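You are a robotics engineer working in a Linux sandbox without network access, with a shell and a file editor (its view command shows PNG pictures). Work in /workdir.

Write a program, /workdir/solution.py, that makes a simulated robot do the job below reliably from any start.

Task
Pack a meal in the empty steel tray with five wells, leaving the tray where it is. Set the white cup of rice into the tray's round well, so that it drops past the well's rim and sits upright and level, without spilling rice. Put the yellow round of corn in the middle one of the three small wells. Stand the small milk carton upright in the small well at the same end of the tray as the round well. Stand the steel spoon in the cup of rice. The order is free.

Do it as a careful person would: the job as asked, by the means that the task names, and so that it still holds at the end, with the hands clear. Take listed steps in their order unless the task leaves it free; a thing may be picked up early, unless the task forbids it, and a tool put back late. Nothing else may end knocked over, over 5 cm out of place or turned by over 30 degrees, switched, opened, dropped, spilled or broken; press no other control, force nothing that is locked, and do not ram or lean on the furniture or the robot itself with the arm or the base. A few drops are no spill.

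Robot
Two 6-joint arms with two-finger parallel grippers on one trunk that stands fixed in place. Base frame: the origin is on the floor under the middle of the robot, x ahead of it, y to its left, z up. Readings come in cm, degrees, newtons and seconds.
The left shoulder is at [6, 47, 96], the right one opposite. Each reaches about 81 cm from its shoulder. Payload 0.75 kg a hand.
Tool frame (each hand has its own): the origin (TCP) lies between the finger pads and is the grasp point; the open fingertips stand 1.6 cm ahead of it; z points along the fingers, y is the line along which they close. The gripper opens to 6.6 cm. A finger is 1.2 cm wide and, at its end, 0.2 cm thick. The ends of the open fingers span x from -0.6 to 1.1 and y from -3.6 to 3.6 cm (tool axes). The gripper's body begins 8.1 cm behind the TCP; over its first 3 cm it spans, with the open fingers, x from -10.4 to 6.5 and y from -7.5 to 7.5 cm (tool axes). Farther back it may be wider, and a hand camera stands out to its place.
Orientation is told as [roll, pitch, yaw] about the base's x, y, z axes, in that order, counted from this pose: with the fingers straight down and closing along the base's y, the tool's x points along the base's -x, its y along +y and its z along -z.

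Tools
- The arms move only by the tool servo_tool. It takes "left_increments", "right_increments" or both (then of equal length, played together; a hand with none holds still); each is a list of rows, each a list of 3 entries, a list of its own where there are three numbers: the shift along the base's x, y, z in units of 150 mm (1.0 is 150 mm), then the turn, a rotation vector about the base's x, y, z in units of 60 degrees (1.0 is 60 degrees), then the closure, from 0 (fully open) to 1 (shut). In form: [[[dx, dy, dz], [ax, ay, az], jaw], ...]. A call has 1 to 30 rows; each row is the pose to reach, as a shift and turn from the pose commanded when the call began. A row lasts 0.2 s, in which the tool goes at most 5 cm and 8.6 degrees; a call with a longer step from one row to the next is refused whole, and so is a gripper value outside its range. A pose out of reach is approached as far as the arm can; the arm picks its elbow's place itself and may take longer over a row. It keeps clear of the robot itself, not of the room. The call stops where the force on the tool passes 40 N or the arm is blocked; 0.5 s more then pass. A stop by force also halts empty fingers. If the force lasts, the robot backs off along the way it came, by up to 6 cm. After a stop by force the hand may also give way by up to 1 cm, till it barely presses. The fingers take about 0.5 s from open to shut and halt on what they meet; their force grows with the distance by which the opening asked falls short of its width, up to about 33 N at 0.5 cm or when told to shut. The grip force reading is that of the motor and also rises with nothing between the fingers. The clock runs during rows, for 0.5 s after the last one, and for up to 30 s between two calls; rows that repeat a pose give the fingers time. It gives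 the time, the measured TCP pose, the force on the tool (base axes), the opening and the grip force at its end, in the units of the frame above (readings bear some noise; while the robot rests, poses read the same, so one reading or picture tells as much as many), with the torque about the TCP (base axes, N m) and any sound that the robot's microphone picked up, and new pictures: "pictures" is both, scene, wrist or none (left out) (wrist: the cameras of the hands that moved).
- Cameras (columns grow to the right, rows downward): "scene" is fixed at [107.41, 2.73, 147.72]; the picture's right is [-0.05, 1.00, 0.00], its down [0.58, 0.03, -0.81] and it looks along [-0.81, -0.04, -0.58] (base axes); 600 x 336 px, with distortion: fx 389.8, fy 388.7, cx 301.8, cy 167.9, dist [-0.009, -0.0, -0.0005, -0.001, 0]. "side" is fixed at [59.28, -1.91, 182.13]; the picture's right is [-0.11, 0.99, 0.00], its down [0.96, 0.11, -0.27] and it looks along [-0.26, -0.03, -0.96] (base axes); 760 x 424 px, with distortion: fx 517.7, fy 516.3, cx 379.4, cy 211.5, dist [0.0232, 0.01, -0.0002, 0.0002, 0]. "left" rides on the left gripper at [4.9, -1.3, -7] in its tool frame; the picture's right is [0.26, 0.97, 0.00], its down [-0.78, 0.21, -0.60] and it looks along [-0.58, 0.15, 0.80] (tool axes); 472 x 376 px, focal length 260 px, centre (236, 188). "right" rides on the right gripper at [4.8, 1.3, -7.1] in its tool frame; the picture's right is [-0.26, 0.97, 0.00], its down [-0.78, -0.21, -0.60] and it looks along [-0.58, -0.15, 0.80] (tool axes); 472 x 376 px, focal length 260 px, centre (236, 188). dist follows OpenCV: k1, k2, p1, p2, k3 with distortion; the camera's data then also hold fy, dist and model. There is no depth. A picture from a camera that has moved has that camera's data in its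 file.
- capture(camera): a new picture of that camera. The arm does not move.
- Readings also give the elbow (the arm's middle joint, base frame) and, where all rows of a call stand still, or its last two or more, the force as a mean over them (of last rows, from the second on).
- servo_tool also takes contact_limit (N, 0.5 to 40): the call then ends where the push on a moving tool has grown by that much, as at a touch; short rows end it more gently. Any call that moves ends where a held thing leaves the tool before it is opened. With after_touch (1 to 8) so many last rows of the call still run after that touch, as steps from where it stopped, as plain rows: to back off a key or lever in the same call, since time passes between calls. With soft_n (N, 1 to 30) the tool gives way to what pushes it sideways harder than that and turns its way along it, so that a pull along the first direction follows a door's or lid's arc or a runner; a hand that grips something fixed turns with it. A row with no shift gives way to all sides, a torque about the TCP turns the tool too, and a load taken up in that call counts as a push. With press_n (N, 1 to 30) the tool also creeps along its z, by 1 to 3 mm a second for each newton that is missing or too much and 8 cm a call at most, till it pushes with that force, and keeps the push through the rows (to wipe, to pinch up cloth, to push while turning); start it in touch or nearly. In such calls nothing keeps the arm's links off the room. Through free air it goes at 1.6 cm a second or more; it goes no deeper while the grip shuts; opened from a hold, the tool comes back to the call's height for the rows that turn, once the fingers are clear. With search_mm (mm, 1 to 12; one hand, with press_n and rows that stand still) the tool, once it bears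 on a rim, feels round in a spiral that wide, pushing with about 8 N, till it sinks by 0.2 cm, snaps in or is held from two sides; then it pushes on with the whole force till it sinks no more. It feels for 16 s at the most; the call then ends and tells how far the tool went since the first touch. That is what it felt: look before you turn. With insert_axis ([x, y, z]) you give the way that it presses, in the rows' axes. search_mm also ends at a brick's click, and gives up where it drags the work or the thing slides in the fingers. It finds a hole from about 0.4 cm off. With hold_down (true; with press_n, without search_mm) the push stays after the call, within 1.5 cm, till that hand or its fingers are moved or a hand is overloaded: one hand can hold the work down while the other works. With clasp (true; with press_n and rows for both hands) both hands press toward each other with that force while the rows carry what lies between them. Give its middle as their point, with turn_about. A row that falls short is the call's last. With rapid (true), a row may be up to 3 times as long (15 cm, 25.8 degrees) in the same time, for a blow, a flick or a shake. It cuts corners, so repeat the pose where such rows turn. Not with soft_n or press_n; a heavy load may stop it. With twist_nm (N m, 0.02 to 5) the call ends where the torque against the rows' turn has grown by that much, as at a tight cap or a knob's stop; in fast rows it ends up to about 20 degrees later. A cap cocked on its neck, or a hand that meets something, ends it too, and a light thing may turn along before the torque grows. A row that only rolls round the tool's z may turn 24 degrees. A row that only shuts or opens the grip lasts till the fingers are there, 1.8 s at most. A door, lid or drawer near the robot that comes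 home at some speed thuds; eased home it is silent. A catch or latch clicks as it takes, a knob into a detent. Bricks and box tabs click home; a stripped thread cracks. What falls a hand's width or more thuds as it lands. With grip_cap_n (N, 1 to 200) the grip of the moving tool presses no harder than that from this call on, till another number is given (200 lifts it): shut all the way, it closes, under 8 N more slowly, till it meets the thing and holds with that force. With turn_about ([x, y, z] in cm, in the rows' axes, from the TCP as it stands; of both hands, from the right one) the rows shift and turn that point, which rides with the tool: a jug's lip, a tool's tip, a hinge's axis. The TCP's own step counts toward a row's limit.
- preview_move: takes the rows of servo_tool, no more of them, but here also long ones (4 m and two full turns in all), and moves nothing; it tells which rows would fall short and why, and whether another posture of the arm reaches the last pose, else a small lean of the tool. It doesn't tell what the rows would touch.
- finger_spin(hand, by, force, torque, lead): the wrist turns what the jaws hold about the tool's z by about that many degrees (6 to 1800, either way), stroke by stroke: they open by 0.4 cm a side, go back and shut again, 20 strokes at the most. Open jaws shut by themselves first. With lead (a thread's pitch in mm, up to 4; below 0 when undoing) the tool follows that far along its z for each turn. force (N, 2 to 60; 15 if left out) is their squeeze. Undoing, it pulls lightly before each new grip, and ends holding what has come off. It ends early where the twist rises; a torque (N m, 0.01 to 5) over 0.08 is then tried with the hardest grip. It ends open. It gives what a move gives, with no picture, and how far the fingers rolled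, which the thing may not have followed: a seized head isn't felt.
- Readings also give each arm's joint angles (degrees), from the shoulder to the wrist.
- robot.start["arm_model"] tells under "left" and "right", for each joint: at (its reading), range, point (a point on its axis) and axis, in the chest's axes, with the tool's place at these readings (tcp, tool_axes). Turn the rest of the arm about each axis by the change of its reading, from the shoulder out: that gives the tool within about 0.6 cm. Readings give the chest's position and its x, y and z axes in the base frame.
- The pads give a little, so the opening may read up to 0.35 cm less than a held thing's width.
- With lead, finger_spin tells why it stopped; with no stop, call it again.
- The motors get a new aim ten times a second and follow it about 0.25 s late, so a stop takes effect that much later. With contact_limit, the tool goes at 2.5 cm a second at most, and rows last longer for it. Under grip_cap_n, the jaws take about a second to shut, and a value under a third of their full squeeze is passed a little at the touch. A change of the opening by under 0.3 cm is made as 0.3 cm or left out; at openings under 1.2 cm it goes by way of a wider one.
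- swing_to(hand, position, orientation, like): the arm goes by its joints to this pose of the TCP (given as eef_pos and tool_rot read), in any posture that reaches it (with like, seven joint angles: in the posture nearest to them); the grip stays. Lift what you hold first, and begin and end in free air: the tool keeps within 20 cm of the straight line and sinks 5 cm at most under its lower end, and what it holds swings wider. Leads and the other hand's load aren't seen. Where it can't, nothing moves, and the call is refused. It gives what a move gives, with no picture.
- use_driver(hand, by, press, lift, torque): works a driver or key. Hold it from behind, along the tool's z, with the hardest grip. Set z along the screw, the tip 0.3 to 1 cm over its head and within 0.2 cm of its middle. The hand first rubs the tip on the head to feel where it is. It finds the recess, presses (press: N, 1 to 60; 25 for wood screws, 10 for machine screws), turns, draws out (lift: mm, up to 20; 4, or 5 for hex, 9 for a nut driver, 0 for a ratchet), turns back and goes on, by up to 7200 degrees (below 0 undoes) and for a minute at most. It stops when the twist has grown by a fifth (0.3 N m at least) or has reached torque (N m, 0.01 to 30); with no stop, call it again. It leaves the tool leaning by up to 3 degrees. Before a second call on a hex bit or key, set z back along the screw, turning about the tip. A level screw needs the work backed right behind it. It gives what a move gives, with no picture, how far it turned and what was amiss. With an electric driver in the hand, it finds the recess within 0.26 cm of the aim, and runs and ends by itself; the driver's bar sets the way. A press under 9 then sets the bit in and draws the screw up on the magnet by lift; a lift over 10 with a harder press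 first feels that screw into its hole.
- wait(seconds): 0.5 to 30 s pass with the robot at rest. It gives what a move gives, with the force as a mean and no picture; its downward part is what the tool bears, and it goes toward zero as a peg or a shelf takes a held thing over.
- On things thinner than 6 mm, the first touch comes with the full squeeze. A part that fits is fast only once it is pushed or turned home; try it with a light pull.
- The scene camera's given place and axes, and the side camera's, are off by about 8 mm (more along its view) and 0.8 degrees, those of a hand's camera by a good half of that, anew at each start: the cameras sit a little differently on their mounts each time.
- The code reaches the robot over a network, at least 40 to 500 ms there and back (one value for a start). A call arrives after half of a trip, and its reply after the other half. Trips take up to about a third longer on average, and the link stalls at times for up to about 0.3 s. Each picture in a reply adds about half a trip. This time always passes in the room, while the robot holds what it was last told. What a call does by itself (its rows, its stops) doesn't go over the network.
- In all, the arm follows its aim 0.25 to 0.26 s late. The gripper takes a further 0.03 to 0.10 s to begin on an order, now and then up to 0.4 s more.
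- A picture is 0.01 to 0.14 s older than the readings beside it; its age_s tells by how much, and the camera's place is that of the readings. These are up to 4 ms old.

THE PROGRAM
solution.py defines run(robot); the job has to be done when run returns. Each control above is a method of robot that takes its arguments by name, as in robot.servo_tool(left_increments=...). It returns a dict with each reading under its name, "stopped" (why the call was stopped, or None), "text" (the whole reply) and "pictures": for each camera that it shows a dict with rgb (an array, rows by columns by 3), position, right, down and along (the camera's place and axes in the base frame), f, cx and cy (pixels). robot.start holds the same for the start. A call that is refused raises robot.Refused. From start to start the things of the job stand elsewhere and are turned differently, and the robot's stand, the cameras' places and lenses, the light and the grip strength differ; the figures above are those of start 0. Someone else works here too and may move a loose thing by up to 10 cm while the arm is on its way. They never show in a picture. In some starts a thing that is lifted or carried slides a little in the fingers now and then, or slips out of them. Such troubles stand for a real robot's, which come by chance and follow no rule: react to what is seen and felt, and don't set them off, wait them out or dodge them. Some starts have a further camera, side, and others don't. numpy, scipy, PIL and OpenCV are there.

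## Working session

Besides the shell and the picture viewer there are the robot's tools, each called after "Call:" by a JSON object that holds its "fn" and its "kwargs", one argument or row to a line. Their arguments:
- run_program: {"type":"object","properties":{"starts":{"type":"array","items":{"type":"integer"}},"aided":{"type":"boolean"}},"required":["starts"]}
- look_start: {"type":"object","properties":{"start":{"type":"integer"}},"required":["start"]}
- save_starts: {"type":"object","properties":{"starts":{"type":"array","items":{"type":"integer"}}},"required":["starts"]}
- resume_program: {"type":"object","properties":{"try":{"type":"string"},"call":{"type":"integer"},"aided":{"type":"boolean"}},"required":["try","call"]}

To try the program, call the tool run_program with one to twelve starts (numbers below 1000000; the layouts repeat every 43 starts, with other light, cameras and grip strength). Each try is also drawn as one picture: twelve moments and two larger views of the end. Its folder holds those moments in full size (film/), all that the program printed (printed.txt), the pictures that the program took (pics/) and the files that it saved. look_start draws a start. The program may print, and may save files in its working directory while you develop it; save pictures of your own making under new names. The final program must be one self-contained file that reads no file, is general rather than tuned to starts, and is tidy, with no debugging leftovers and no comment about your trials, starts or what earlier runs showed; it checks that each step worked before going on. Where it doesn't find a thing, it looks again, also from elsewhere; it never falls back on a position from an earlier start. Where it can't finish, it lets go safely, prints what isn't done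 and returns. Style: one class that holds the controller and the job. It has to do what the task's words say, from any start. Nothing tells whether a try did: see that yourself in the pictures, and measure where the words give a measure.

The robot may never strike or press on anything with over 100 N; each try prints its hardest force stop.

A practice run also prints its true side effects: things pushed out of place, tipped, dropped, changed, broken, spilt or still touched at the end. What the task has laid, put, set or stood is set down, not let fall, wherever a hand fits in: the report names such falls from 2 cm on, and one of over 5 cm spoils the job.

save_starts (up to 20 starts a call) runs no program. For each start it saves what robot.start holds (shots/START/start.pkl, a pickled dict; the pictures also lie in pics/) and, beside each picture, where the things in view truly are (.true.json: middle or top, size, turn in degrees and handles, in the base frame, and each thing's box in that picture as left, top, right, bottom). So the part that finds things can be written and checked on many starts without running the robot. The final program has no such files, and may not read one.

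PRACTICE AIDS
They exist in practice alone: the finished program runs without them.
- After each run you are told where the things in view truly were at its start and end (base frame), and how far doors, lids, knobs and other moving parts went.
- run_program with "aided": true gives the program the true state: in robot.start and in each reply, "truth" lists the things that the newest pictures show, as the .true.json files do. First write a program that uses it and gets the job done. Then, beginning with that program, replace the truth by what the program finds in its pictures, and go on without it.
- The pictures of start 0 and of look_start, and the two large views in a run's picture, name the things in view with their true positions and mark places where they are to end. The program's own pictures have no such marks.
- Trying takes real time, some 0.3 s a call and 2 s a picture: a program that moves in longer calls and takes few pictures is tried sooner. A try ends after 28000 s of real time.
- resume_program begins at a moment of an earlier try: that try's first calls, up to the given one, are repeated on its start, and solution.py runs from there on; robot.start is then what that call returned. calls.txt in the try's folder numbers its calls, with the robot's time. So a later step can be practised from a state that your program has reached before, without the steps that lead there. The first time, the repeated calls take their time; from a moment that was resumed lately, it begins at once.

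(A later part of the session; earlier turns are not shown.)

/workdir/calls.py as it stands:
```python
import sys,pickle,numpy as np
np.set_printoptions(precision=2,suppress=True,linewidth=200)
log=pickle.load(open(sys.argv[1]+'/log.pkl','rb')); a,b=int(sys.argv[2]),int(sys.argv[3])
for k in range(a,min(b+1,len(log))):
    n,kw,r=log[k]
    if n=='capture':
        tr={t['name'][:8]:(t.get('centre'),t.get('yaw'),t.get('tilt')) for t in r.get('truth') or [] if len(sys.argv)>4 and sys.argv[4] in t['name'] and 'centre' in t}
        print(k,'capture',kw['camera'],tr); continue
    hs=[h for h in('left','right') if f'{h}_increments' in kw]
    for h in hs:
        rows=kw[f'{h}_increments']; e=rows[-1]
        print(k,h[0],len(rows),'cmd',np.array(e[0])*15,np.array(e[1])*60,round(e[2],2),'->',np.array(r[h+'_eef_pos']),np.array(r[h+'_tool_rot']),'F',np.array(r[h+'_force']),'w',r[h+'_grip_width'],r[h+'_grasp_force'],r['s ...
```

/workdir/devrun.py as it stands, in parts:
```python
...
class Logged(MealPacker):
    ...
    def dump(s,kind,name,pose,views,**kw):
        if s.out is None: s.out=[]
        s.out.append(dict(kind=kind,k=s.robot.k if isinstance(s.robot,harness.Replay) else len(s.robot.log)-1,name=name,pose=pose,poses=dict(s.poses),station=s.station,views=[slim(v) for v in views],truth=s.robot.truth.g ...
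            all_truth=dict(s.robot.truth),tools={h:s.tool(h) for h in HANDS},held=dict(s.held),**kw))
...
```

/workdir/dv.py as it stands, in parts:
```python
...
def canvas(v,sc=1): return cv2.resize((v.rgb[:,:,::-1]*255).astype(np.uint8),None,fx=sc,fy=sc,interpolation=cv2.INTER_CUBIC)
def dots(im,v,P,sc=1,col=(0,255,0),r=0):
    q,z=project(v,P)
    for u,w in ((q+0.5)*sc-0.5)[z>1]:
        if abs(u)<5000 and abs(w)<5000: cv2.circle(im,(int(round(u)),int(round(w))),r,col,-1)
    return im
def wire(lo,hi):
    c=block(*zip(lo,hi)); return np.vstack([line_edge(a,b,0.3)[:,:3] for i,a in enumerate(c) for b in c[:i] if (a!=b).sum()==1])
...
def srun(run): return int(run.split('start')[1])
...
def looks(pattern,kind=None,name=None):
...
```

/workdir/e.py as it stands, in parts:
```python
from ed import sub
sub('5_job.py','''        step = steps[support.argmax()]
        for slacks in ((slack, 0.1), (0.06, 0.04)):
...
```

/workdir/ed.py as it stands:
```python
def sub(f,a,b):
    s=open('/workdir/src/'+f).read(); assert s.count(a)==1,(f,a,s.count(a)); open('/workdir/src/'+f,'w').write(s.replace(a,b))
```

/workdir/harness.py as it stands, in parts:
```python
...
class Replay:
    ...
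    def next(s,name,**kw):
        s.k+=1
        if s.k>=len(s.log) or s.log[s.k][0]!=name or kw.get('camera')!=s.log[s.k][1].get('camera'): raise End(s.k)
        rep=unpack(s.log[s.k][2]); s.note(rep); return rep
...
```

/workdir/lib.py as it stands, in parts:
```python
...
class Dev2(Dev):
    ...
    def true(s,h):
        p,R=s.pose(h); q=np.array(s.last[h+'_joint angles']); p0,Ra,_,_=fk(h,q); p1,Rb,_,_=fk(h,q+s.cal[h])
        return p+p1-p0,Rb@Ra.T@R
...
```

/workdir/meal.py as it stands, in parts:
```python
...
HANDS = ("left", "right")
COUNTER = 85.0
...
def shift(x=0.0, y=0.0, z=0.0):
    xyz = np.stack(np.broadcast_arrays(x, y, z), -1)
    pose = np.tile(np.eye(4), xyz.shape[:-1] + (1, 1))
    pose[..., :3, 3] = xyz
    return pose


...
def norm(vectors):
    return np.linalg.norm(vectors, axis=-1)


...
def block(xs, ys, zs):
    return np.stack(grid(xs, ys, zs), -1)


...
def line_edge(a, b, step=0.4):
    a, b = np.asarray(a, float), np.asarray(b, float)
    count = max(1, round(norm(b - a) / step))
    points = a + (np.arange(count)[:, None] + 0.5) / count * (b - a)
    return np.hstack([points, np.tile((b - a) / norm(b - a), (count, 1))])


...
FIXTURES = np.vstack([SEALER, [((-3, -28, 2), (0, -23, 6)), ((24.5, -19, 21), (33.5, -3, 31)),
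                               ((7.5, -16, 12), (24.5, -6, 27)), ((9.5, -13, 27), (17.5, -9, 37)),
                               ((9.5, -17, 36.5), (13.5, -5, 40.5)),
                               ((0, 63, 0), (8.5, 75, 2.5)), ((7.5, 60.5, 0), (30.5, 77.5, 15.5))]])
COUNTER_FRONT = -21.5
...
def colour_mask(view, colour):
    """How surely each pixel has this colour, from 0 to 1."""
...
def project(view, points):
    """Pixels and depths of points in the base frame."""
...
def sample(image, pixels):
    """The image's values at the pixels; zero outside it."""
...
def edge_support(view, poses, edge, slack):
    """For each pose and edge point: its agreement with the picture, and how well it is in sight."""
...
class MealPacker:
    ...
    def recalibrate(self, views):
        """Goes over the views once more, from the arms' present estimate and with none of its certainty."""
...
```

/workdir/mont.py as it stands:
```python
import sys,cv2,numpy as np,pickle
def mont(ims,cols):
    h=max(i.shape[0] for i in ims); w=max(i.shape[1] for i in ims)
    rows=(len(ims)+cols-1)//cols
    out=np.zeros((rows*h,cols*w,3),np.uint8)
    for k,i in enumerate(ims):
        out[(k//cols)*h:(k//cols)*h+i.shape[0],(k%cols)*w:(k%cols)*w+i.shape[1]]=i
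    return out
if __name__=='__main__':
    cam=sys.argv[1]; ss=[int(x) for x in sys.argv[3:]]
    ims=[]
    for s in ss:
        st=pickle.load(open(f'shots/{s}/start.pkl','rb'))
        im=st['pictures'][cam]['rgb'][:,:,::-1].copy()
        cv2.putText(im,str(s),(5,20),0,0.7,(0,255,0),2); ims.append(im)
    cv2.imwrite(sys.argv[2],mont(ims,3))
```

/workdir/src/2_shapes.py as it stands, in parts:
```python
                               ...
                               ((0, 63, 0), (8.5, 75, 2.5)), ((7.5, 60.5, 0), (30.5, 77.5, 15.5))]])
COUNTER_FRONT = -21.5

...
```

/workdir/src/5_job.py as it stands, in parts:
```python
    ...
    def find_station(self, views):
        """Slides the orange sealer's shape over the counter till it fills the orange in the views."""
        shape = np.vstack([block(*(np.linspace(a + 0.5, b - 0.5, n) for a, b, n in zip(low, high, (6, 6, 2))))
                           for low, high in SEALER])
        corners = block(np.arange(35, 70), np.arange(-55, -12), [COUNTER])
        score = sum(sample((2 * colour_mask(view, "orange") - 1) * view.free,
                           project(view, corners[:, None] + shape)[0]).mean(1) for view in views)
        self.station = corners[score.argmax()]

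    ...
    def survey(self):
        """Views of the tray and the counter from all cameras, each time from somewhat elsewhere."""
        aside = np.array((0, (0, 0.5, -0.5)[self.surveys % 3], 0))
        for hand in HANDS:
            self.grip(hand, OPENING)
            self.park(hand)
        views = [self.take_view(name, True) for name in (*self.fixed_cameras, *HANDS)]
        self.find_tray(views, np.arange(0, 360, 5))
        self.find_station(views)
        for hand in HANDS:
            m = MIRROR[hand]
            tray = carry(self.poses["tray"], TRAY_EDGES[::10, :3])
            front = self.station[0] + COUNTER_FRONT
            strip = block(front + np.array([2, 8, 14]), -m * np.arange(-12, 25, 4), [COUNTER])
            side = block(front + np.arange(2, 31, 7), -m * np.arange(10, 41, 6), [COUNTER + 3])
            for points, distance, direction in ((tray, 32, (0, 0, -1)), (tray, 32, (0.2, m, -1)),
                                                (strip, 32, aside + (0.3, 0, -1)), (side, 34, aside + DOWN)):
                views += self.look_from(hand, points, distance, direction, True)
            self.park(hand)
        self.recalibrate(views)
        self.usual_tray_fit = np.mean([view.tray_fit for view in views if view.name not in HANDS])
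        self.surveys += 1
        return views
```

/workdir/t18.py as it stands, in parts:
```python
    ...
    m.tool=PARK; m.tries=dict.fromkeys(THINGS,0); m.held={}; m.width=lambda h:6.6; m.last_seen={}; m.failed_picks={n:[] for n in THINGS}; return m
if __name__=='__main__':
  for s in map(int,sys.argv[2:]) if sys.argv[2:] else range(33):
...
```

View /workdir/v/a.png

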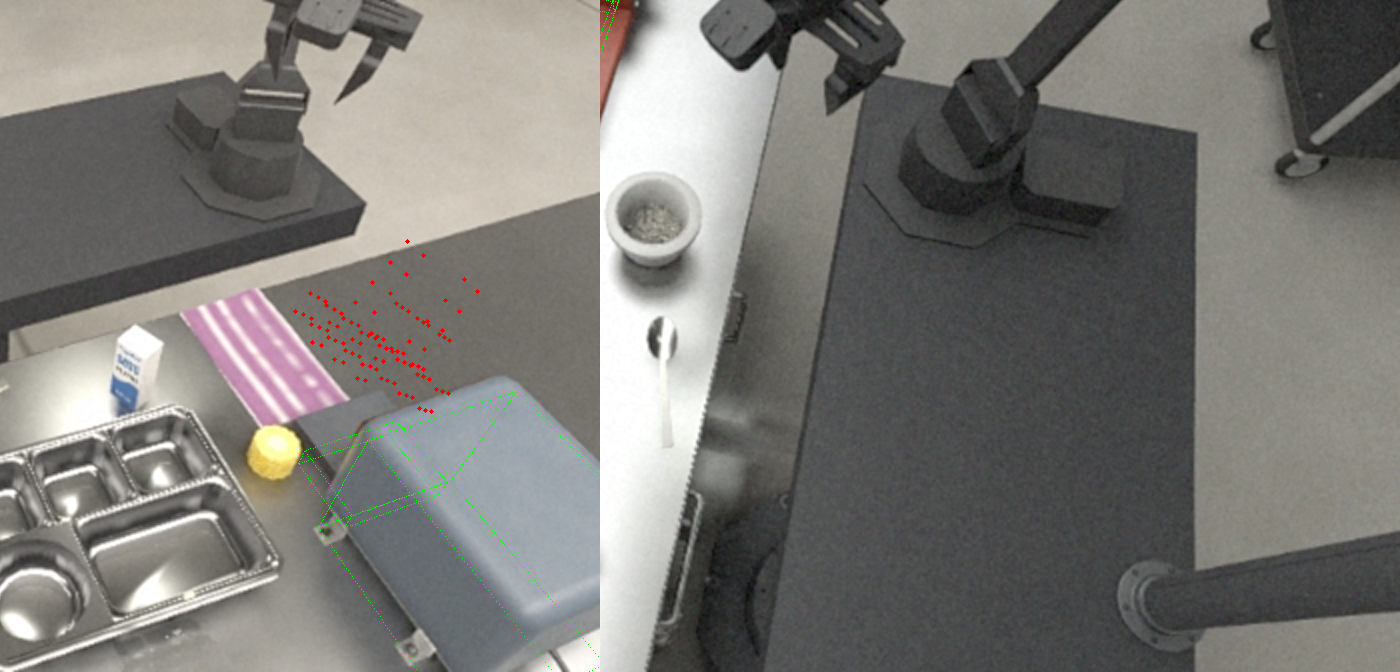

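```bash
cd /workdir; cat > t65.py <<'E'
import pickle,glob,json,numpy as np
off={}
for s in range(33):
    for f in glob.glob(f'shots/{s}/pics/*.true.json'):
        for t in json.load(open(f))['things']:
            if t['name']=='counter cloth': off[s]=np.round((np.array(t['centre'][:2])-(39.4,31.8))/5)*5
print(len(off))
for f in sorted(glob.glob('runs/02[6-9]*/looks.pkl')+glob.glob('runs/03*/looks.pkl')):
    s=int(f.split('start')[1].split('/')[0]); L=pickle.load(open(f,'rb'))
    if not L: continue
    st={tuple(l['station'][:2]) for l in L}
    print(f[5:-10],s%43,off.get(s%43),[tuple((np.array(x)-off.get(s%43,0)).tolist()) for x in st], [v['name'] for v in L[0]['views']].count('side'))
E
python t65.py
```

```text
33
026_start59 16 [ 0. -5.] [(50.0, -35.0)] 1
026_start65 22 [5. 0.] [(50.0, -37.0)] 1
026_start67 24 [0. 0.] [(51.0, -35.0)] 1
027_start51 8 [0. 0.] [(54.0, -38.0)] 1
027_start52 9 [0. 5.] [(49.0, -36.0)] 1
027_start54 11 [0. 0.] [(51.0, -36.0)] 1
028_start105 19 [ 0. 10.] [(51.0, -36.0)] 1
028_start106 20 [-0. 10.] [(51.0, -35.0)] 1
028_start107 21 [0. 5.] [(50.0, -36.0)] 1
028_start112 26 [0. 5.] [(50.0, -36.0)] 1
028_start115 29 [ 0. 10.] [(53.0, -37.0), (51.0, -36.0)] 1
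028_start86 0 [0. 0.] [(50.0, -36.0)] 1
028_start89 3 [0. 0.] [(52.0, -36.0)] 1
028_start92 6 [5. 5.] [(52.0, -36.0)] 1
028_start96 10 [0. 0.] [(52.0, -35.0)] 1
028_start99 13 [0. 0.] [(51.0, -35.0)] 1
029_start115 29 [ 0. 10.] [(51.0, -35.0)] 1
029_start129 0 [0. 0.] [(50.0, -36.0)] 1
029_start130 1 [0. 5.] [(52.0, -35.0)] 1
029_start131 2 [0. 0.] [(45.0, -36.0)] 1
029_start133 4 [0. 0.] [(51.0, -36.0)] 1
029_start134 5 [5. 0.] [(50.0, -35.0)] 1
029_start136 7 [0. 5.] [(51.0, -35.0)] 1
029_start137 8 [0. 0.] [(51.0, -35.0), (52.0, -35.0)] 1
029_start138 9 [0. 5.] [(50.0, -35.0)] 1
029_start140 11 [0. 0.] [(51.0, -35.0)] 1
029_start141 12 [5. 5.] [(51.0, -36.0)] 1
029_start96 10 [0. 0.] [(51.0, -36.0)] 1
030_start142 13 [0. 0.] [(50.0, -36.0)] 0
030_start143 14 [-0. 10.] [(52.0, -36.0)] 0
030_start144 15 [ 5. -5.] [(51.0, -36.0)] 0
030_start145 16 [ 0. -5.] [(51.0, -35.0)] 0
030_start146 17 [ 0. -5.] [(51.0, -35.0)] 0
030_start147 18 [0. 0.] [(51.0, -34.0)] 0
030_start148 19 [ 0. 10.] [(51.0, -35.0)] 0
030_start149 20 [-0. 10.] [(52.0, -36.0)] 0
030_start150 21 [0. 5.] [(49.0, -35.0)] 0
030_start151 22 [5. 0.] [(54.0, -38.0)] 0
030_start152 23 [0. 0.] [(50.0, -37.0)] 0
030_start153 24 [0. 0.] [(54.0, -35.0)] 0
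031_start154 25 [0. 0.] [(52.0, -34.0)] 1
031_start155 26 [0. 5.] [(51.0, -36.0)] 1
031_start156 27 [0. 5.] [(50.0, -34.0)] 1
031_start157 28 [5. 0.] [(55.0, -35.0)] 1
031_start158 29 [ 0. 10.] [(51.0, -36.0)] 1
031_start159 30 [ 0. 10.] [(54.0, -35.0)] 1
031_start160 31 [0. 0.] [(51.0, -36.0)] 1
031_start161 32 [ 0. -5.] [(54.0, -35.0)] 1
031_start178 6 [5. 5.] [(54.0, -36.0)] 1
031_start182 10 [0. 0.] [(50.0, -35.0)] 1
031_start187 15 [ 5. -5.] [(51.0, -35.0)] 1
031_start196 24 [0. 0.] [(53.0, -36.0)] 1
```

```bash
cd /workdir; cat > t66.py <<'E'
from dv import *
import sys,json
off={}
for s in range(33):
    for f in glob.glob(f'shots/{s}/pics/*.true.json'):
        for t in json.load(open(f))['things']:
            if t['name']=='counter cloth': off[s]=np.round((np.array(t['centre'][:2])-(39.4,31.8))/5)*5
def true_station(run): return np.array([*(off[srun(run)%43]+(50.5,-35.5)),85])
if __name__=='__main__':
    run=sys.argv[1]
    r=next(looks(run,'search','corn')); st=true_station(run); ims=[]
    for k,v in enumerate(r.views):
        if k in eval(sys.argv[2]):
            z=472/v.rgb.shape[1] if v.name in HANDS else 376/v.rgb.shape[0]
            im=canvas(v,z); im=(255*(im/255)**0.7).astype(np.uint8)
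            for lo,hi in FIXTURES+st: dots(im,v,wire(lo,hi)[::3],z,(0,255,0))
            dots(im,v,line_edge(st+(COUNTER_FRONT,-40,0),st+(COUNTER_FRONT,100,0),1)[:,:3],z,(0,0,255),1)
            cv2.putText(im,f'{k} {v.name}',(3,12),0,0.45,(0,255,255),1); ims.append(im)
    W=1416; rows=[[]]
    for im in ims:
        if sum(i.shape[1] for i in rows[-1])+im.shape[1]>W: rows.append([])
        rows[-1].append(im[:376])
    cv2.imwrite('v/a.png',np.vstack([np.pad(np.hstack(r),((0,0),(0,W-sum(i.shape[1] for i in r)),(0,0))) for r in rows]))
E
python t66.py 031_start157 "(0,1,2,3,6,7,10,11)"
```

```text
(no output)
```

View /workdir/v/a.png

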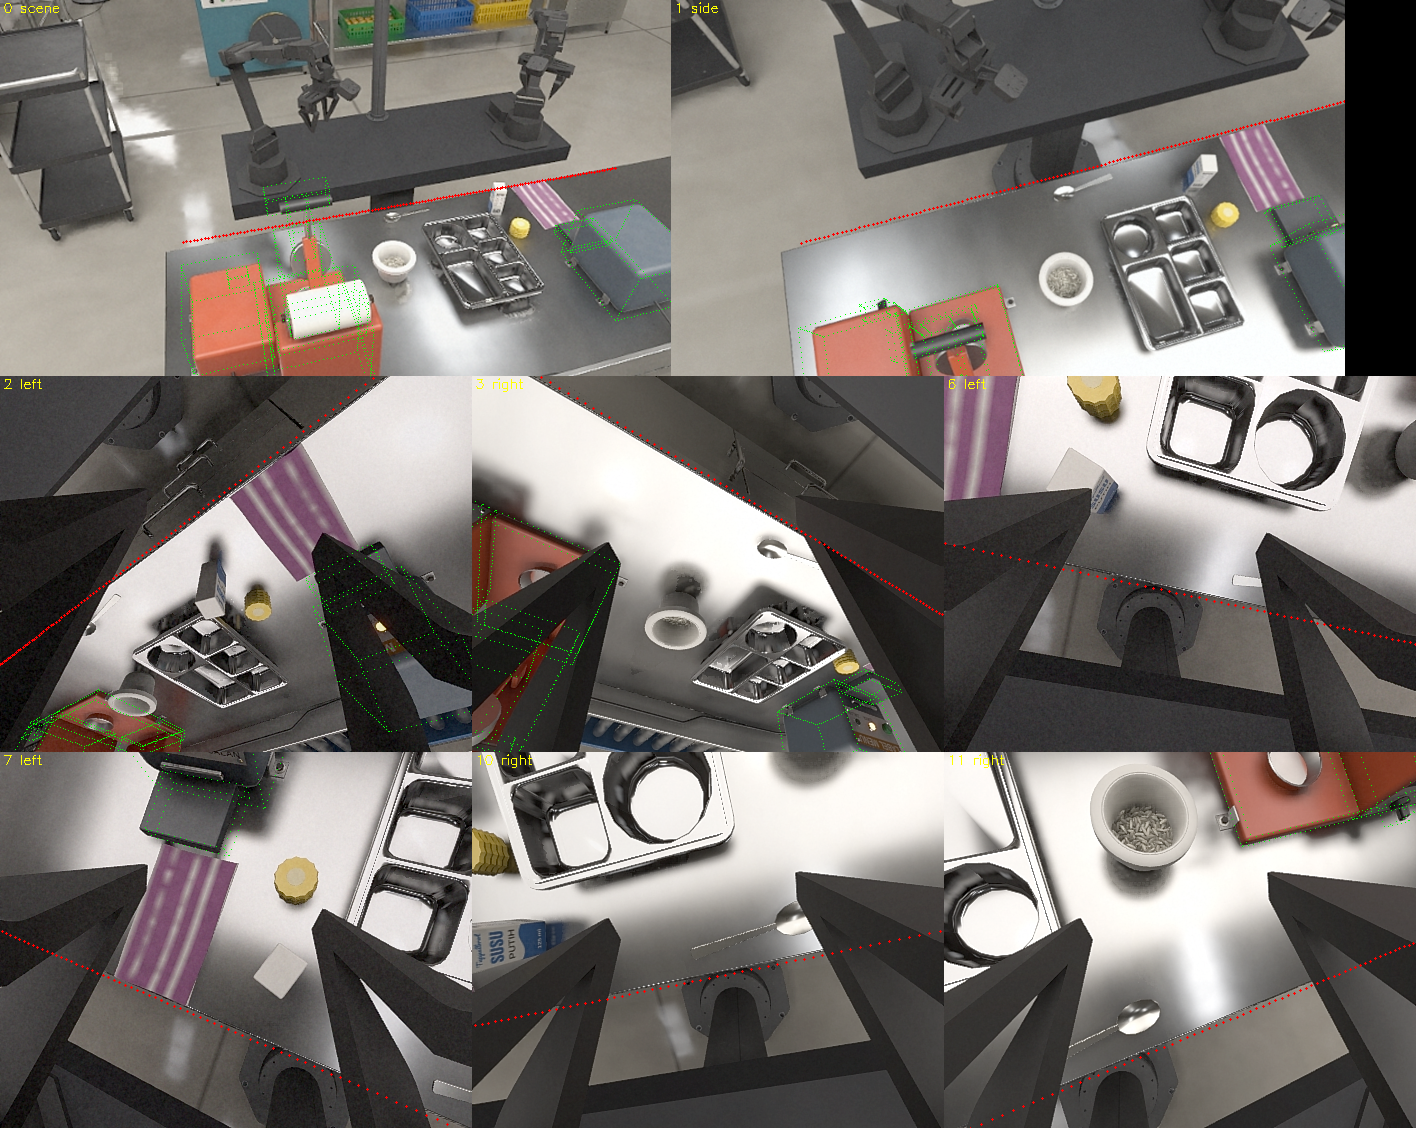

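```bash
cd /workdir; cat > t67.py <<'E'
from t66 import *
shape = np.vstack([block(*(np.linspace(a + 0.5, b - 0.5, n) for a, b, n in zip(low, high, (6, 6, 2)))) for low, high in SEALER])
front=line_edge((-21,-10,0),(-21,60,0),2)
foot=np.vstack([line_edge((0,0,2.8),(22,0,2.8),1),line_edge((0,0,2.8),(0,-20,2.8),1)])
out={}
xs,ys=np.arange(40, 66,0.5), np.arange(-48, -18,0.5)
corners = block(xs,ys, [COUNTER]); poses=shift(*corners.T)
for run in sorted(glob.glob('runs/02[6-9]*')+glob.glob('runs/03*')):
    run=run[5:]
    try: r=next(looks(run,'search','corn'))
    except StopIteration: continue
    S=[]
    for view in r.views:
        S.append([sample((2 * colour_mask(view, "orange") - 1) * view.free, project(view, corners[:, None] + shape)[0]).mean(1),
          edge_support(view,poses,front,0.3)[0].mean(1), edge_support(view,poses,foot,0.3)[0].mean(1)])
    out[run]=(np.array(S,np.float32),[v.name for v in r.views],corners-true_station(run))
pickle.dump(out,open('/tmp/station.pkl','wb'))
E
time python t67.py; cat > t68.py <<'E'
import pickle,numpy as np
np.set_printoptions(precision=2,suppress=True,linewidth=170)
out=pickle.load(open('/tmp/station.pkl','rb'))
for first in (True,False):
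  for w in ((1,0,0),(1,1,0),(1,1,1),(1,2,2),(0.5,1,1),(0,1,1),(0.5,1,2)):
    E=[]
    for run,(S,names,c) in out.items():
        n=len(names)-8 if first else len(names)
        s=np.tensordot(w,S[:n].sum(0),1); E.append(c[s.argmax(),:2])
    E=np.array(E); print(first,w,'mean',E.mean(0),'sd',E.std(0),'min',E.min(0),'max',E.max(0))
E
python t68.py
```

```text
True (1, 0, 0) mean [0.76 0.09] sd [1.06 0.72] min [-1.5 -2. ] max [4.  1.5]
True (1, 1, 0) mean [-0.19 -0.6 ] sd [0.55 3.18] min [ -2.5 -22. ] max [1. 2.]
True (1, 1, 1) mean [-0.15  1.09] sd [0.55 0.98] min [-2.5 -0.5] max [1. 4.]
True (1, 2, 2) mean [-0.17  0.76] sd [0.54 2.73] min [ -2.5 -17.5] max [1. 4.]
True (0.5, 1, 1) mean [-0.17  0.76] sd [0.54 2.73] min [ -2.5 -17.5] max [1. 4.]
True (0, 1, 1) mean [-0.44  1.52] sd [1.57 4.46] min [-10.5 -17.5] max [ 1. 22.]
True (0.5, 1, 2) mean [-0.25  1.38] sd [0.62 2.15] min [-2.5 -0.5] max [ 0.5 15. ]
False (1, 0, 0) mean [0.78 0.1 ] sd [0.83 0.91] min [-1. -5.] max [3. 1.]
False (1, 1, 0) mean [-0.12  0.18] sd [0.4  0.64] min [-1.5 -1. ] max [1. 2.]
False (1, 1, 1) mean [-0.13  1.38] sd [0.43 0.9 ] min [-1.5  0. ] max [1.  3.5]
False (1, 2, 2) mean [-0.16  1.63] sd [0.41 0.97] min [-1.5  0. ] max [1.  3.5]
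False (0.5, 1, 1) mean [-0.16  1.63] sd [0.41 0.97] min [-1.5  0. ] max [1.  3.5]
False (0, 1, 1) mean [-0.16  1.84] sd [0.41 1.  ] min [-1.5  0. ] max [1. 4.]
False (0.5, 1, 2) mean [-0.19  1.73] sd [0.41 1.  ] min [-1.5  0. ] max [0.5 3.5]
real	1m11.699s
user	1m10.982s
sys	0m4.074s
```

```bash
cd /workdir; python - <<'E'
from ed import sub
sub('5_job.py','''        """Slides the orange sealer's shape over the counter till it fills the orange in the views."""
''','''        """Slides the sealer and the counter's front edge till they lie on the views' orange and edges."""
''')
sub('5_job.py','''        corners = block(np.arange(35, 70), np.arange(-55, -12), [COUNTER])
        score = sum(sample((2 * colour_mask(view, "orange") - 1) * view.free,
                           project(view, corners[:, None] + shape)[0]).mean(1) for view in views)
''','''        corners = block(np.arange(35, 70, 0.5), np.arange(-55, -12), [COUNTER])
        fronts, edge = shift(corners[:, 0] + COUNTER_FRONT, 0, COUNTER), line_edge((0, -35, 0), (0, 35, 0), 2)
        score = 0.0
        for view in views:
            orange = (2 * colour_mask(view, "orange") - 1) * view.free
            score += sample(orange, project(view, corners[:, None] + shape)[0]).mean(1)
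            score += edge_support(view, fronts, edge, 0.3)[0].mean(1)
''')
sub('5_job.py','''        self.recalibrate(views)
''','''        self.recalibrate(views)
        self.find_station(views)
''')
sub('2_shapes.py','COUNTER_FRONT = -21.5','COUNTER_FRONT = -21.0')
E
sh build.sh; cat > t69.py <<'E'
from t66 import *
import harness
class M(MealPacker):
    def find_station(s,views):
        super().find_station(views); s.est=getattr(s,'est',[])+[s.station]
runs=sorted(glob.glob('runs/02[789]*')+glob.glob('runs/03*'))[int(sys.argv[1])::2]
for run in runs:
    drop=('side',) if run[5:8]=='030' else ()
    try:
        m=M(harness.Replay(run,drop)); m.survey()
    except BaseException as e: print(run,'replay ended',type(e).__name__,end=' ')
    print(run[5:],*[(e-true_station(run))[:2] for e in m.est],flush=True)
E
(timeout 570 python t69.py 0 > /tmp/s0.txt 2>&1 &) ; timeout 570 python t69.py 1 > /tmp/s1.txt 2>&1; sleep 5; sort /tmp/s0.txt /tmp/s1.txt | paste - - 
```

```text
                                                       ^^^^^	    print(run[5:],*[(e-true_station(run))[:2] for e in m.est],flush=True)
  File "/workdir/t69.py", line 12, in <module>	027_start51 [ 0.  -0.5] [0.  0.5]
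027_start52 [-13.   -1.5] [-1.5  0.5]	027_start54 [ 0.  -0.5] [0.  0.5]
028_start105 [-11.  -26.5] [0.  0.5]	028_start106 [1.  0.5] [-0.5  0.5]
028_start107 [-0.5  0.5] [-0.5  0.5]	028_start112 [-0.5 -0.5] [ 0.  -0.5]
028_start115 [0.  0.5] [0.  0.5]	028_start86 [-8.   0.5] [0.  0.5]
028_start89 [1.  0.5] [0.5 0.5]	AttributeError: 'M' object has no attribute 'est'
runs/028_start96 replay ended Setback Traceback (most recent call last):	
```

```bash
cd /workdir; cat > t70.py <<'E'
from t66 import *
import harness
class Done(Exception): pass
class M(MealPacker):
    def find_station(s,views):
        s.v=views; raise Done
shape = np.vstack([block(*(np.linspace(a + 0.5, b - 0.5, n) for a, b, n in zip(low, high, (6, 6, 2)))) for low, high in SEALER])
corners = block(np.arange(35, 70, 0.5), np.arange(-55, -12), [COUNTER])
fronts, edge = shift(corners[:, 0] + COUNTER_FRONT, 0, COUNTER), line_edge((0, -35, 0), (0, 35, 0), 2)
out={}
runs=sorted(glob.glob('runs/02[789]*')+glob.glob('runs/03*'))[int(sys.argv[1])::2]
for run in runs:
    m=M(harness.Replay(run,('side',) if run[5:8]=='030' else ()))
    try: m.survey()
    except Done: pass
    except BaseException as e: print(run,e); continue
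    S=[]
    for view in m.v:
        orange = (2 * colour_mask(view, "orange") - 1) * view.free
        S.append([sample(orange, project(view, corners[:, None] + shape)[0]).mean(1),edge_support(view, fronts, edge, 0.3)[0].mean(1)])
    out[run[5:]]=(np.array(S,np.float32),[(v.name,round(float(v.tray_fit),2)) for v in m.v],corners-true_station(run))
pickle.dump(out,open(f'/tmp/st{sys.argv[1]}.pkl','wb'))
E
(python t70.py 0 &) ; python t70.py 1; sleep 10; python - <<'E'
import pickle,numpy as np
np.set_printoptions(precision=2,suppress=True,linewidth=170)
out={**pickle.load(open('/tmp/st0.pkl','rb')),**pickle.load(open('/tmp/st1.pkl','rb'))}
for label,f in (('orange',lambda S:S[:,0].sum(0)),('orange fixed',lambda S:S[:-2,0].sum(0)),('both',lambda S:S.sum((0,1))),('both fixed',lambda S:S[:-2].sum((0,1))),('o+.3e',lambda S:S[:,0].sum(0)+.3*S[:,1].sum(0))):
    E=np.array([c[f(S).argmax(),:2] for S,n,c in out.values()]); print(label,len(E),E.mean(0),E.std(0),E.min(0),E.max(0))
for run,(S,n,c) in sorted(out.items()):
    k=S.sum((0,1)).argmax(); t=np.linalg.norm(c,axis=1).argmin()
    if np.linalg.norm(c[k])>3: print(run,n,c[k,:2],'orange',S[:,0,k],S[:,0,t],'edge',S[:,1,k],S[:,1,t],'per view',[c[s.argmax(),:2] for s in S[:,0]])
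E
```

```text
runs/028_start96 the right arm fell short of its aim
orange 48 [ 0.67 -0.19] [2.11 1.91] [ -5.5 -12.5] [10.   1.5]
orange fixed 48 [0.1  0.19] [2.17 1.  ] [-6.5 -1.5] [5.  3.5]
both 48 [-1.68 -0.98] [3.82 4.62] [-13.  -26.5] [1.5 1.5]
both fixed 48 [-3.89 -1.98] [5.02 7.09] [-13.  -29.5] [2.  3.5]
o+.3e 48 [-0.12  0.06] [0.88 0.64] [-3.  -1.5] [2.  1.5]
027_start52 [('scene', 0.63), ('side', 0.8), ('left', 0.71), ('right', 0.73)] [-13.   -1.5] orange [ 0.32 -0.06  0.32 -0.09] [0.4  0.18 0.37 0.06] edge [0.69 0.84 0.   0.18] [ 0.03 -0.03 -0.02  0.  ] per view [array([-2. , -0.5]), array([-1.5, -0.5]), array([-8.5,  0.5]), array([0. , 0.5])]
028_start105 [('scene', 0.57), ('side', 0.74), ('left', 0.77), ('right', 0.68)] [-11.  -26.5] orange [ 0.   -0.11  0.32  0.  ] [0.02 0.25 0.56 0.01] edge [0.82 0.88 0.26 0.31] [0.53 0.56 0.1  0.13] per view [array([ 0.5, -3.5]), array([0. , 0.5]), array([ 4.5, -4.5]), array([3.5, 1.5])]
028_start86 [('scene', 0.62), ('side', 0.6), ('left', 0.72), ('right', 0.65)] [-8.   0.5] orange [ 0.3   0.26  0.32 -0.04] [0.54 0.15 0.42 0.02] edge [0.79 0.73 0.02 0.01] [-0.01  0.51  0.25  0.24] per view [array([-0.5, -1.5]), array([-7. ,  0.5]), array([  8.5, -13.5]), array([0.5, 5.5])]
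029_start129 [('scene', 0.57), ('side', 0.8), ('left', 0.62), ('right', 0.67)] [-12.   -0.5] orange [ 0.17  0.14  0.25 -0.05] [0.31 0.43 0.43 0.04] edge [0.87 0.98 0.02 0.21] [ 0.08 -0.02  0.22  0.08] per view [array([-7. , -0.5]), array([-1. ,  0.5]), array([  6.5, -11.5]), array([0. , 7.5])]
029_start140 [('scene', 0.61), ('side', 0.79), ('left', 0.67), ('right', 0.72)] [-11.5   0.5] orange [ 0.1   0.24  0.18 -0.06] [0.2  0.35 0.33 0.06] edge [0.75 0.63 0.26 0.22] [0.07 0.08 0.12 0.17] per view [array([0. , 0.5]), array([-0.5,  0.5]), array([ 5.5, -3.5]), array([0. , 4.5])]
030_start142 [('scene', 0.6), ('left', 0.66), ('right', 0.59)] [-3.   0.5] orange [ 0.1   0.41 -0.02] [0.1  0.38 0.03] edge [0.64 0.05 0.01] [-0.06  0.12  0.  ] per view [array([-1. , -0.5]), array([-1. , -0.5]), array([-1. ,  4.5])]
030_start151 [('scene', 0.56), ('left', 0.67), ('right', 0.76)] [-6.  -6.5] orange [0.1  0.29 0.  ] [0.09 0.37 0.06] edge [0.79 0.2  0.06] [-0.05  0.17  0.05] per view [array([ 4. , -0.5]), array([ 3.5, -2.5]), array([2.5, 1.5])]
030_start152 [('scene', 0.62), ('left', 0.68), ('right', 0.75)] [-12.  -17.5] orange [-0.    0.19 -0.  ] [0.1  0.29 0.02] edge [0.83 0.   0.29] [0.15 0.24 0.08] per view [array([ 1. , -1.5]), array([ 6. , -5.5]), array([0. , 5.5])]
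```

```bash
cd /workdir; cat > t67.py <<'E'
from t66 import *
shape = np.vstack([block(*(np.linspace(a + 0.5, b - 0.5, n) for a, b, n in zip(low, high, (6, 6, 2)))) for low, high in SEALER])
corners = block(np.arange(35, 70, 0.5), np.arange(-55, -12), [COUNTER])
fronts, edge = shift(corners[:, 0] + COUNTER_FRONT, 0, COUNTER), line_edge((0, -35, 0), (0, 35, 0), 2)
out={}
for run in sorted(glob.glob('runs/02[6-9]*')+glob.glob('runs/03*')):
    run=run[5:]
    try: r=next(looks(run,'search','corn'))
    except StopIteration: continue
    S=[]
    for view in r.views:
        S.append([sample((2 * colour_mask(view, "orange") - 1) * view.free, project(view, corners[:, None] + shape)[0]).mean(1),edge_support(view, fronts, edge, 0.3)[0].mean(1)])
    out[run]=(np.array(S,np.float32),[v.name for v in r.views],corners-true_station(run))
pickle.dump(out,open('/tmp/station.pkl','wb'))
E
python t67.py; python - <<'E'
import pickle,numpy as np
np.set_printoptions(precision=2,suppress=True,linewidth=170)
A={**pickle.load(open('/tmp/st0.pkl','rb')),**pickle.load(open('/tmp/st1.pkl','rb'))}
B=pickle.load(open('/tmp/station.pkl','rb'))
for label,out in (('first',A),('second',B)):
  for w in (0,0.1,0.15,0.2,0.25,0.3,0.4,0.5,1):
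    E=np.array([c[(S[:,0].sum(0)+w*S[:,1].sum(0)).argmax(),:2] for S,n,c in out.values()]); print(label,w,len(E),E.mean(0),E.std(0),E.min(0),E.max(0))
E
```

```text
first 0 48 [ 0.67 -0.19] [2.11 1.91] [ -5.5 -12.5] [10.   1.5]
first 0.1 48 [ 0.02 -0.02] [0.97 0.61] [-2.  -1.5] [4.  1.5]
first 0.15 48 [-0.07  0.04] [0.79 0.64] [-2.  -1.5] [2.  1.5]
first 0.2 48 [-0.14  0.06] [0.88 0.64] [-3.  -1.5] [2.  1.5]
first 0.25 48 [-0.12  0.06] [0.88 0.64] [-3.  -1.5] [2.  1.5]
first 0.3 48 [-0.12  0.06] [0.88 0.64] [-3.  -1.5] [2.  1.5]
first 0.4 48 [-0.34 -0.08] [1.13 1.13] [-6.  -6.5] [1.5 1.5]
first 0.5 48 [-0.58 -0.42] [2.01 2.73] [-12.  -17.5] [1.5 1.5]
first 1 48 [-1.68 -0.98] [3.82 4.62] [-13.  -26.5] [1.5 1.5]
second 0 52 [0.88 0.1 ] [0.98 0.88] [-1.  -4.5] [3.5 1.5]
second 0.1 52 [-0.07  0.17] [0.45 0.67] [-1.5 -1.5] [1.  1.5]
second 0.15 52 [-0.1   0.17] [0.44 0.67] [-1.5 -1.5] [1.  1.5]
second 0.2 52 [-0.1   0.17] [0.44 0.67] [-1.5 -1.5] [1.  1.5]
second 0.25 52 [-0.1   0.17] [0.44 0.67] [-1.5 -1.5] [1.  1.5]
second 0.3 52 [-0.12  0.19] [0.43 0.67] [-1.5 -1.5] [1.  1.5]
second 0.4 52 [-0.12  0.19] [0.43 0.67] [-1.5 -1.5] [1.  1.5]
second 0.5 52 [-0.12  0.19] [0.43 0.67] [-1.5 -1.5] [1.  1.5]
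second 1 52 [-0.14  0.19] [0.42 0.67] [-1.5 -1.5] [1.  1.5]
```

```bash
cd /workdir; python - <<'E'
from ed import sub
sub('5_job.py','''            score += edge_support(view, fronts, edge, 0.3)[0].mean(1)
''','''            score += 0.2 * edge_support(view, fronts, edge, 0.3)[0].mean(1)
''')
E
sh build.sh; python final.py; cp meal.py /tmp/meal_032.py; sed -n '/plan carton/,/at put carton/p' runs/031_start178/out.txt | cut -c1-200; python calls.py runs/031_start178 129 136 | cut -c1-200
```

```text
1616 lines; longer than 120: []
[97 t209] plan carton left m1.00 pick[40.22 20.74 92.43] t45 put[55.06 -1.79 92.8 ] t45 e0 
[101 t225] rival carton [40.74 20.76 89.72] y-3 t0 0.53
[101 t225] believe carton [40.87 20.73 89.44] y-3 t0 0.63
[104 t230] rival carton [40.74 20.75 89.71] y-2 t0 0.46
[104 t230] believe carton [40.79 20.72 89.47] y-3 t0 0.60
[108 t237] at grip carton [-0.13  0.   -0.06  0.21  0.    0.08]
[109 t241] shut carton 3.04 8.70
[113 t243] load carton [41.05 20.56 96.93] y-2 t3 0.41 [ 0.05  0.14 -0.13  0.54 -0.31  0.61] 3.04
[117 t252] load carton [55.38 -2.01 96.89] y-30 t2 0.41 [-0.14 -0.09  0.08  0.26 -0.21  0.26] 3.04
[117 t252] put plan carton left m1.00 pick[54.84 -1.61 99.56] t44 put[55.16 -1.7  92.7 ] t46 e0 
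[127 t271] at put carton [ 0.07 -0.28 -0.11 -0.76 -1.04 -0.5 ] 4.80
129 l 9 cmd [0. 0. 9.] [0. 0. 0.] 0.3 -> [55.34 -1.67 98.92] [  3.6  43.4 153.9] F [-11.5  12.7  -8. ] w 4.64 0.1  
130 l 3 cmd [0. 0. 0.] [0. 0. 0.] 0.0 -> [55.37 -1.7  99.14] [  3.7  43.6 154. ] F [-12.3  13.9  -7.1] w 6.6 0.0  
131 l 25 cmd [-2.5   3.58  5.86] [-85.34  64.96 103.23] 0.0 -> [ 53.28   0.77 104.08] [  19.3   33.3 -178.7] F [-7.2  8.4 -5.2] w 6.6 0.1 stopped in row 9 (left hand): the force on the tool passed its
132 l 25 cmd [-0.11  0.93  3.92] [-85.46  60.87 120.59] 0.0 -> [ 53.12   1.2  107.06] [ -8.9 -38.1 -24.9] F [ 20.7 -22.5  10.1] w 6.6 0.1  
133 l 22 cmd [ 0.08  0.96 -0.97] [-69.21  65.29  96.87] 0.0 -> [ 53.29   1.51 106.46] [-34.7 -17.6  22.5] F [ 3.5 -3.   3.2] w 6.6 0.0 stopped in row 9 (left hand): the force on the tool passed its li
134 l 18 cmd [-0.04  1.15  0.57] [-46.07  40.15  67.41] 0.0 -> [ 53.35   2.3  105.3 ] [-22.5  34.9 100. ] F [ 25.1 -23.8   7.8] w 6.6 0.0  
135 capture left {}
136 capture scene {}
```

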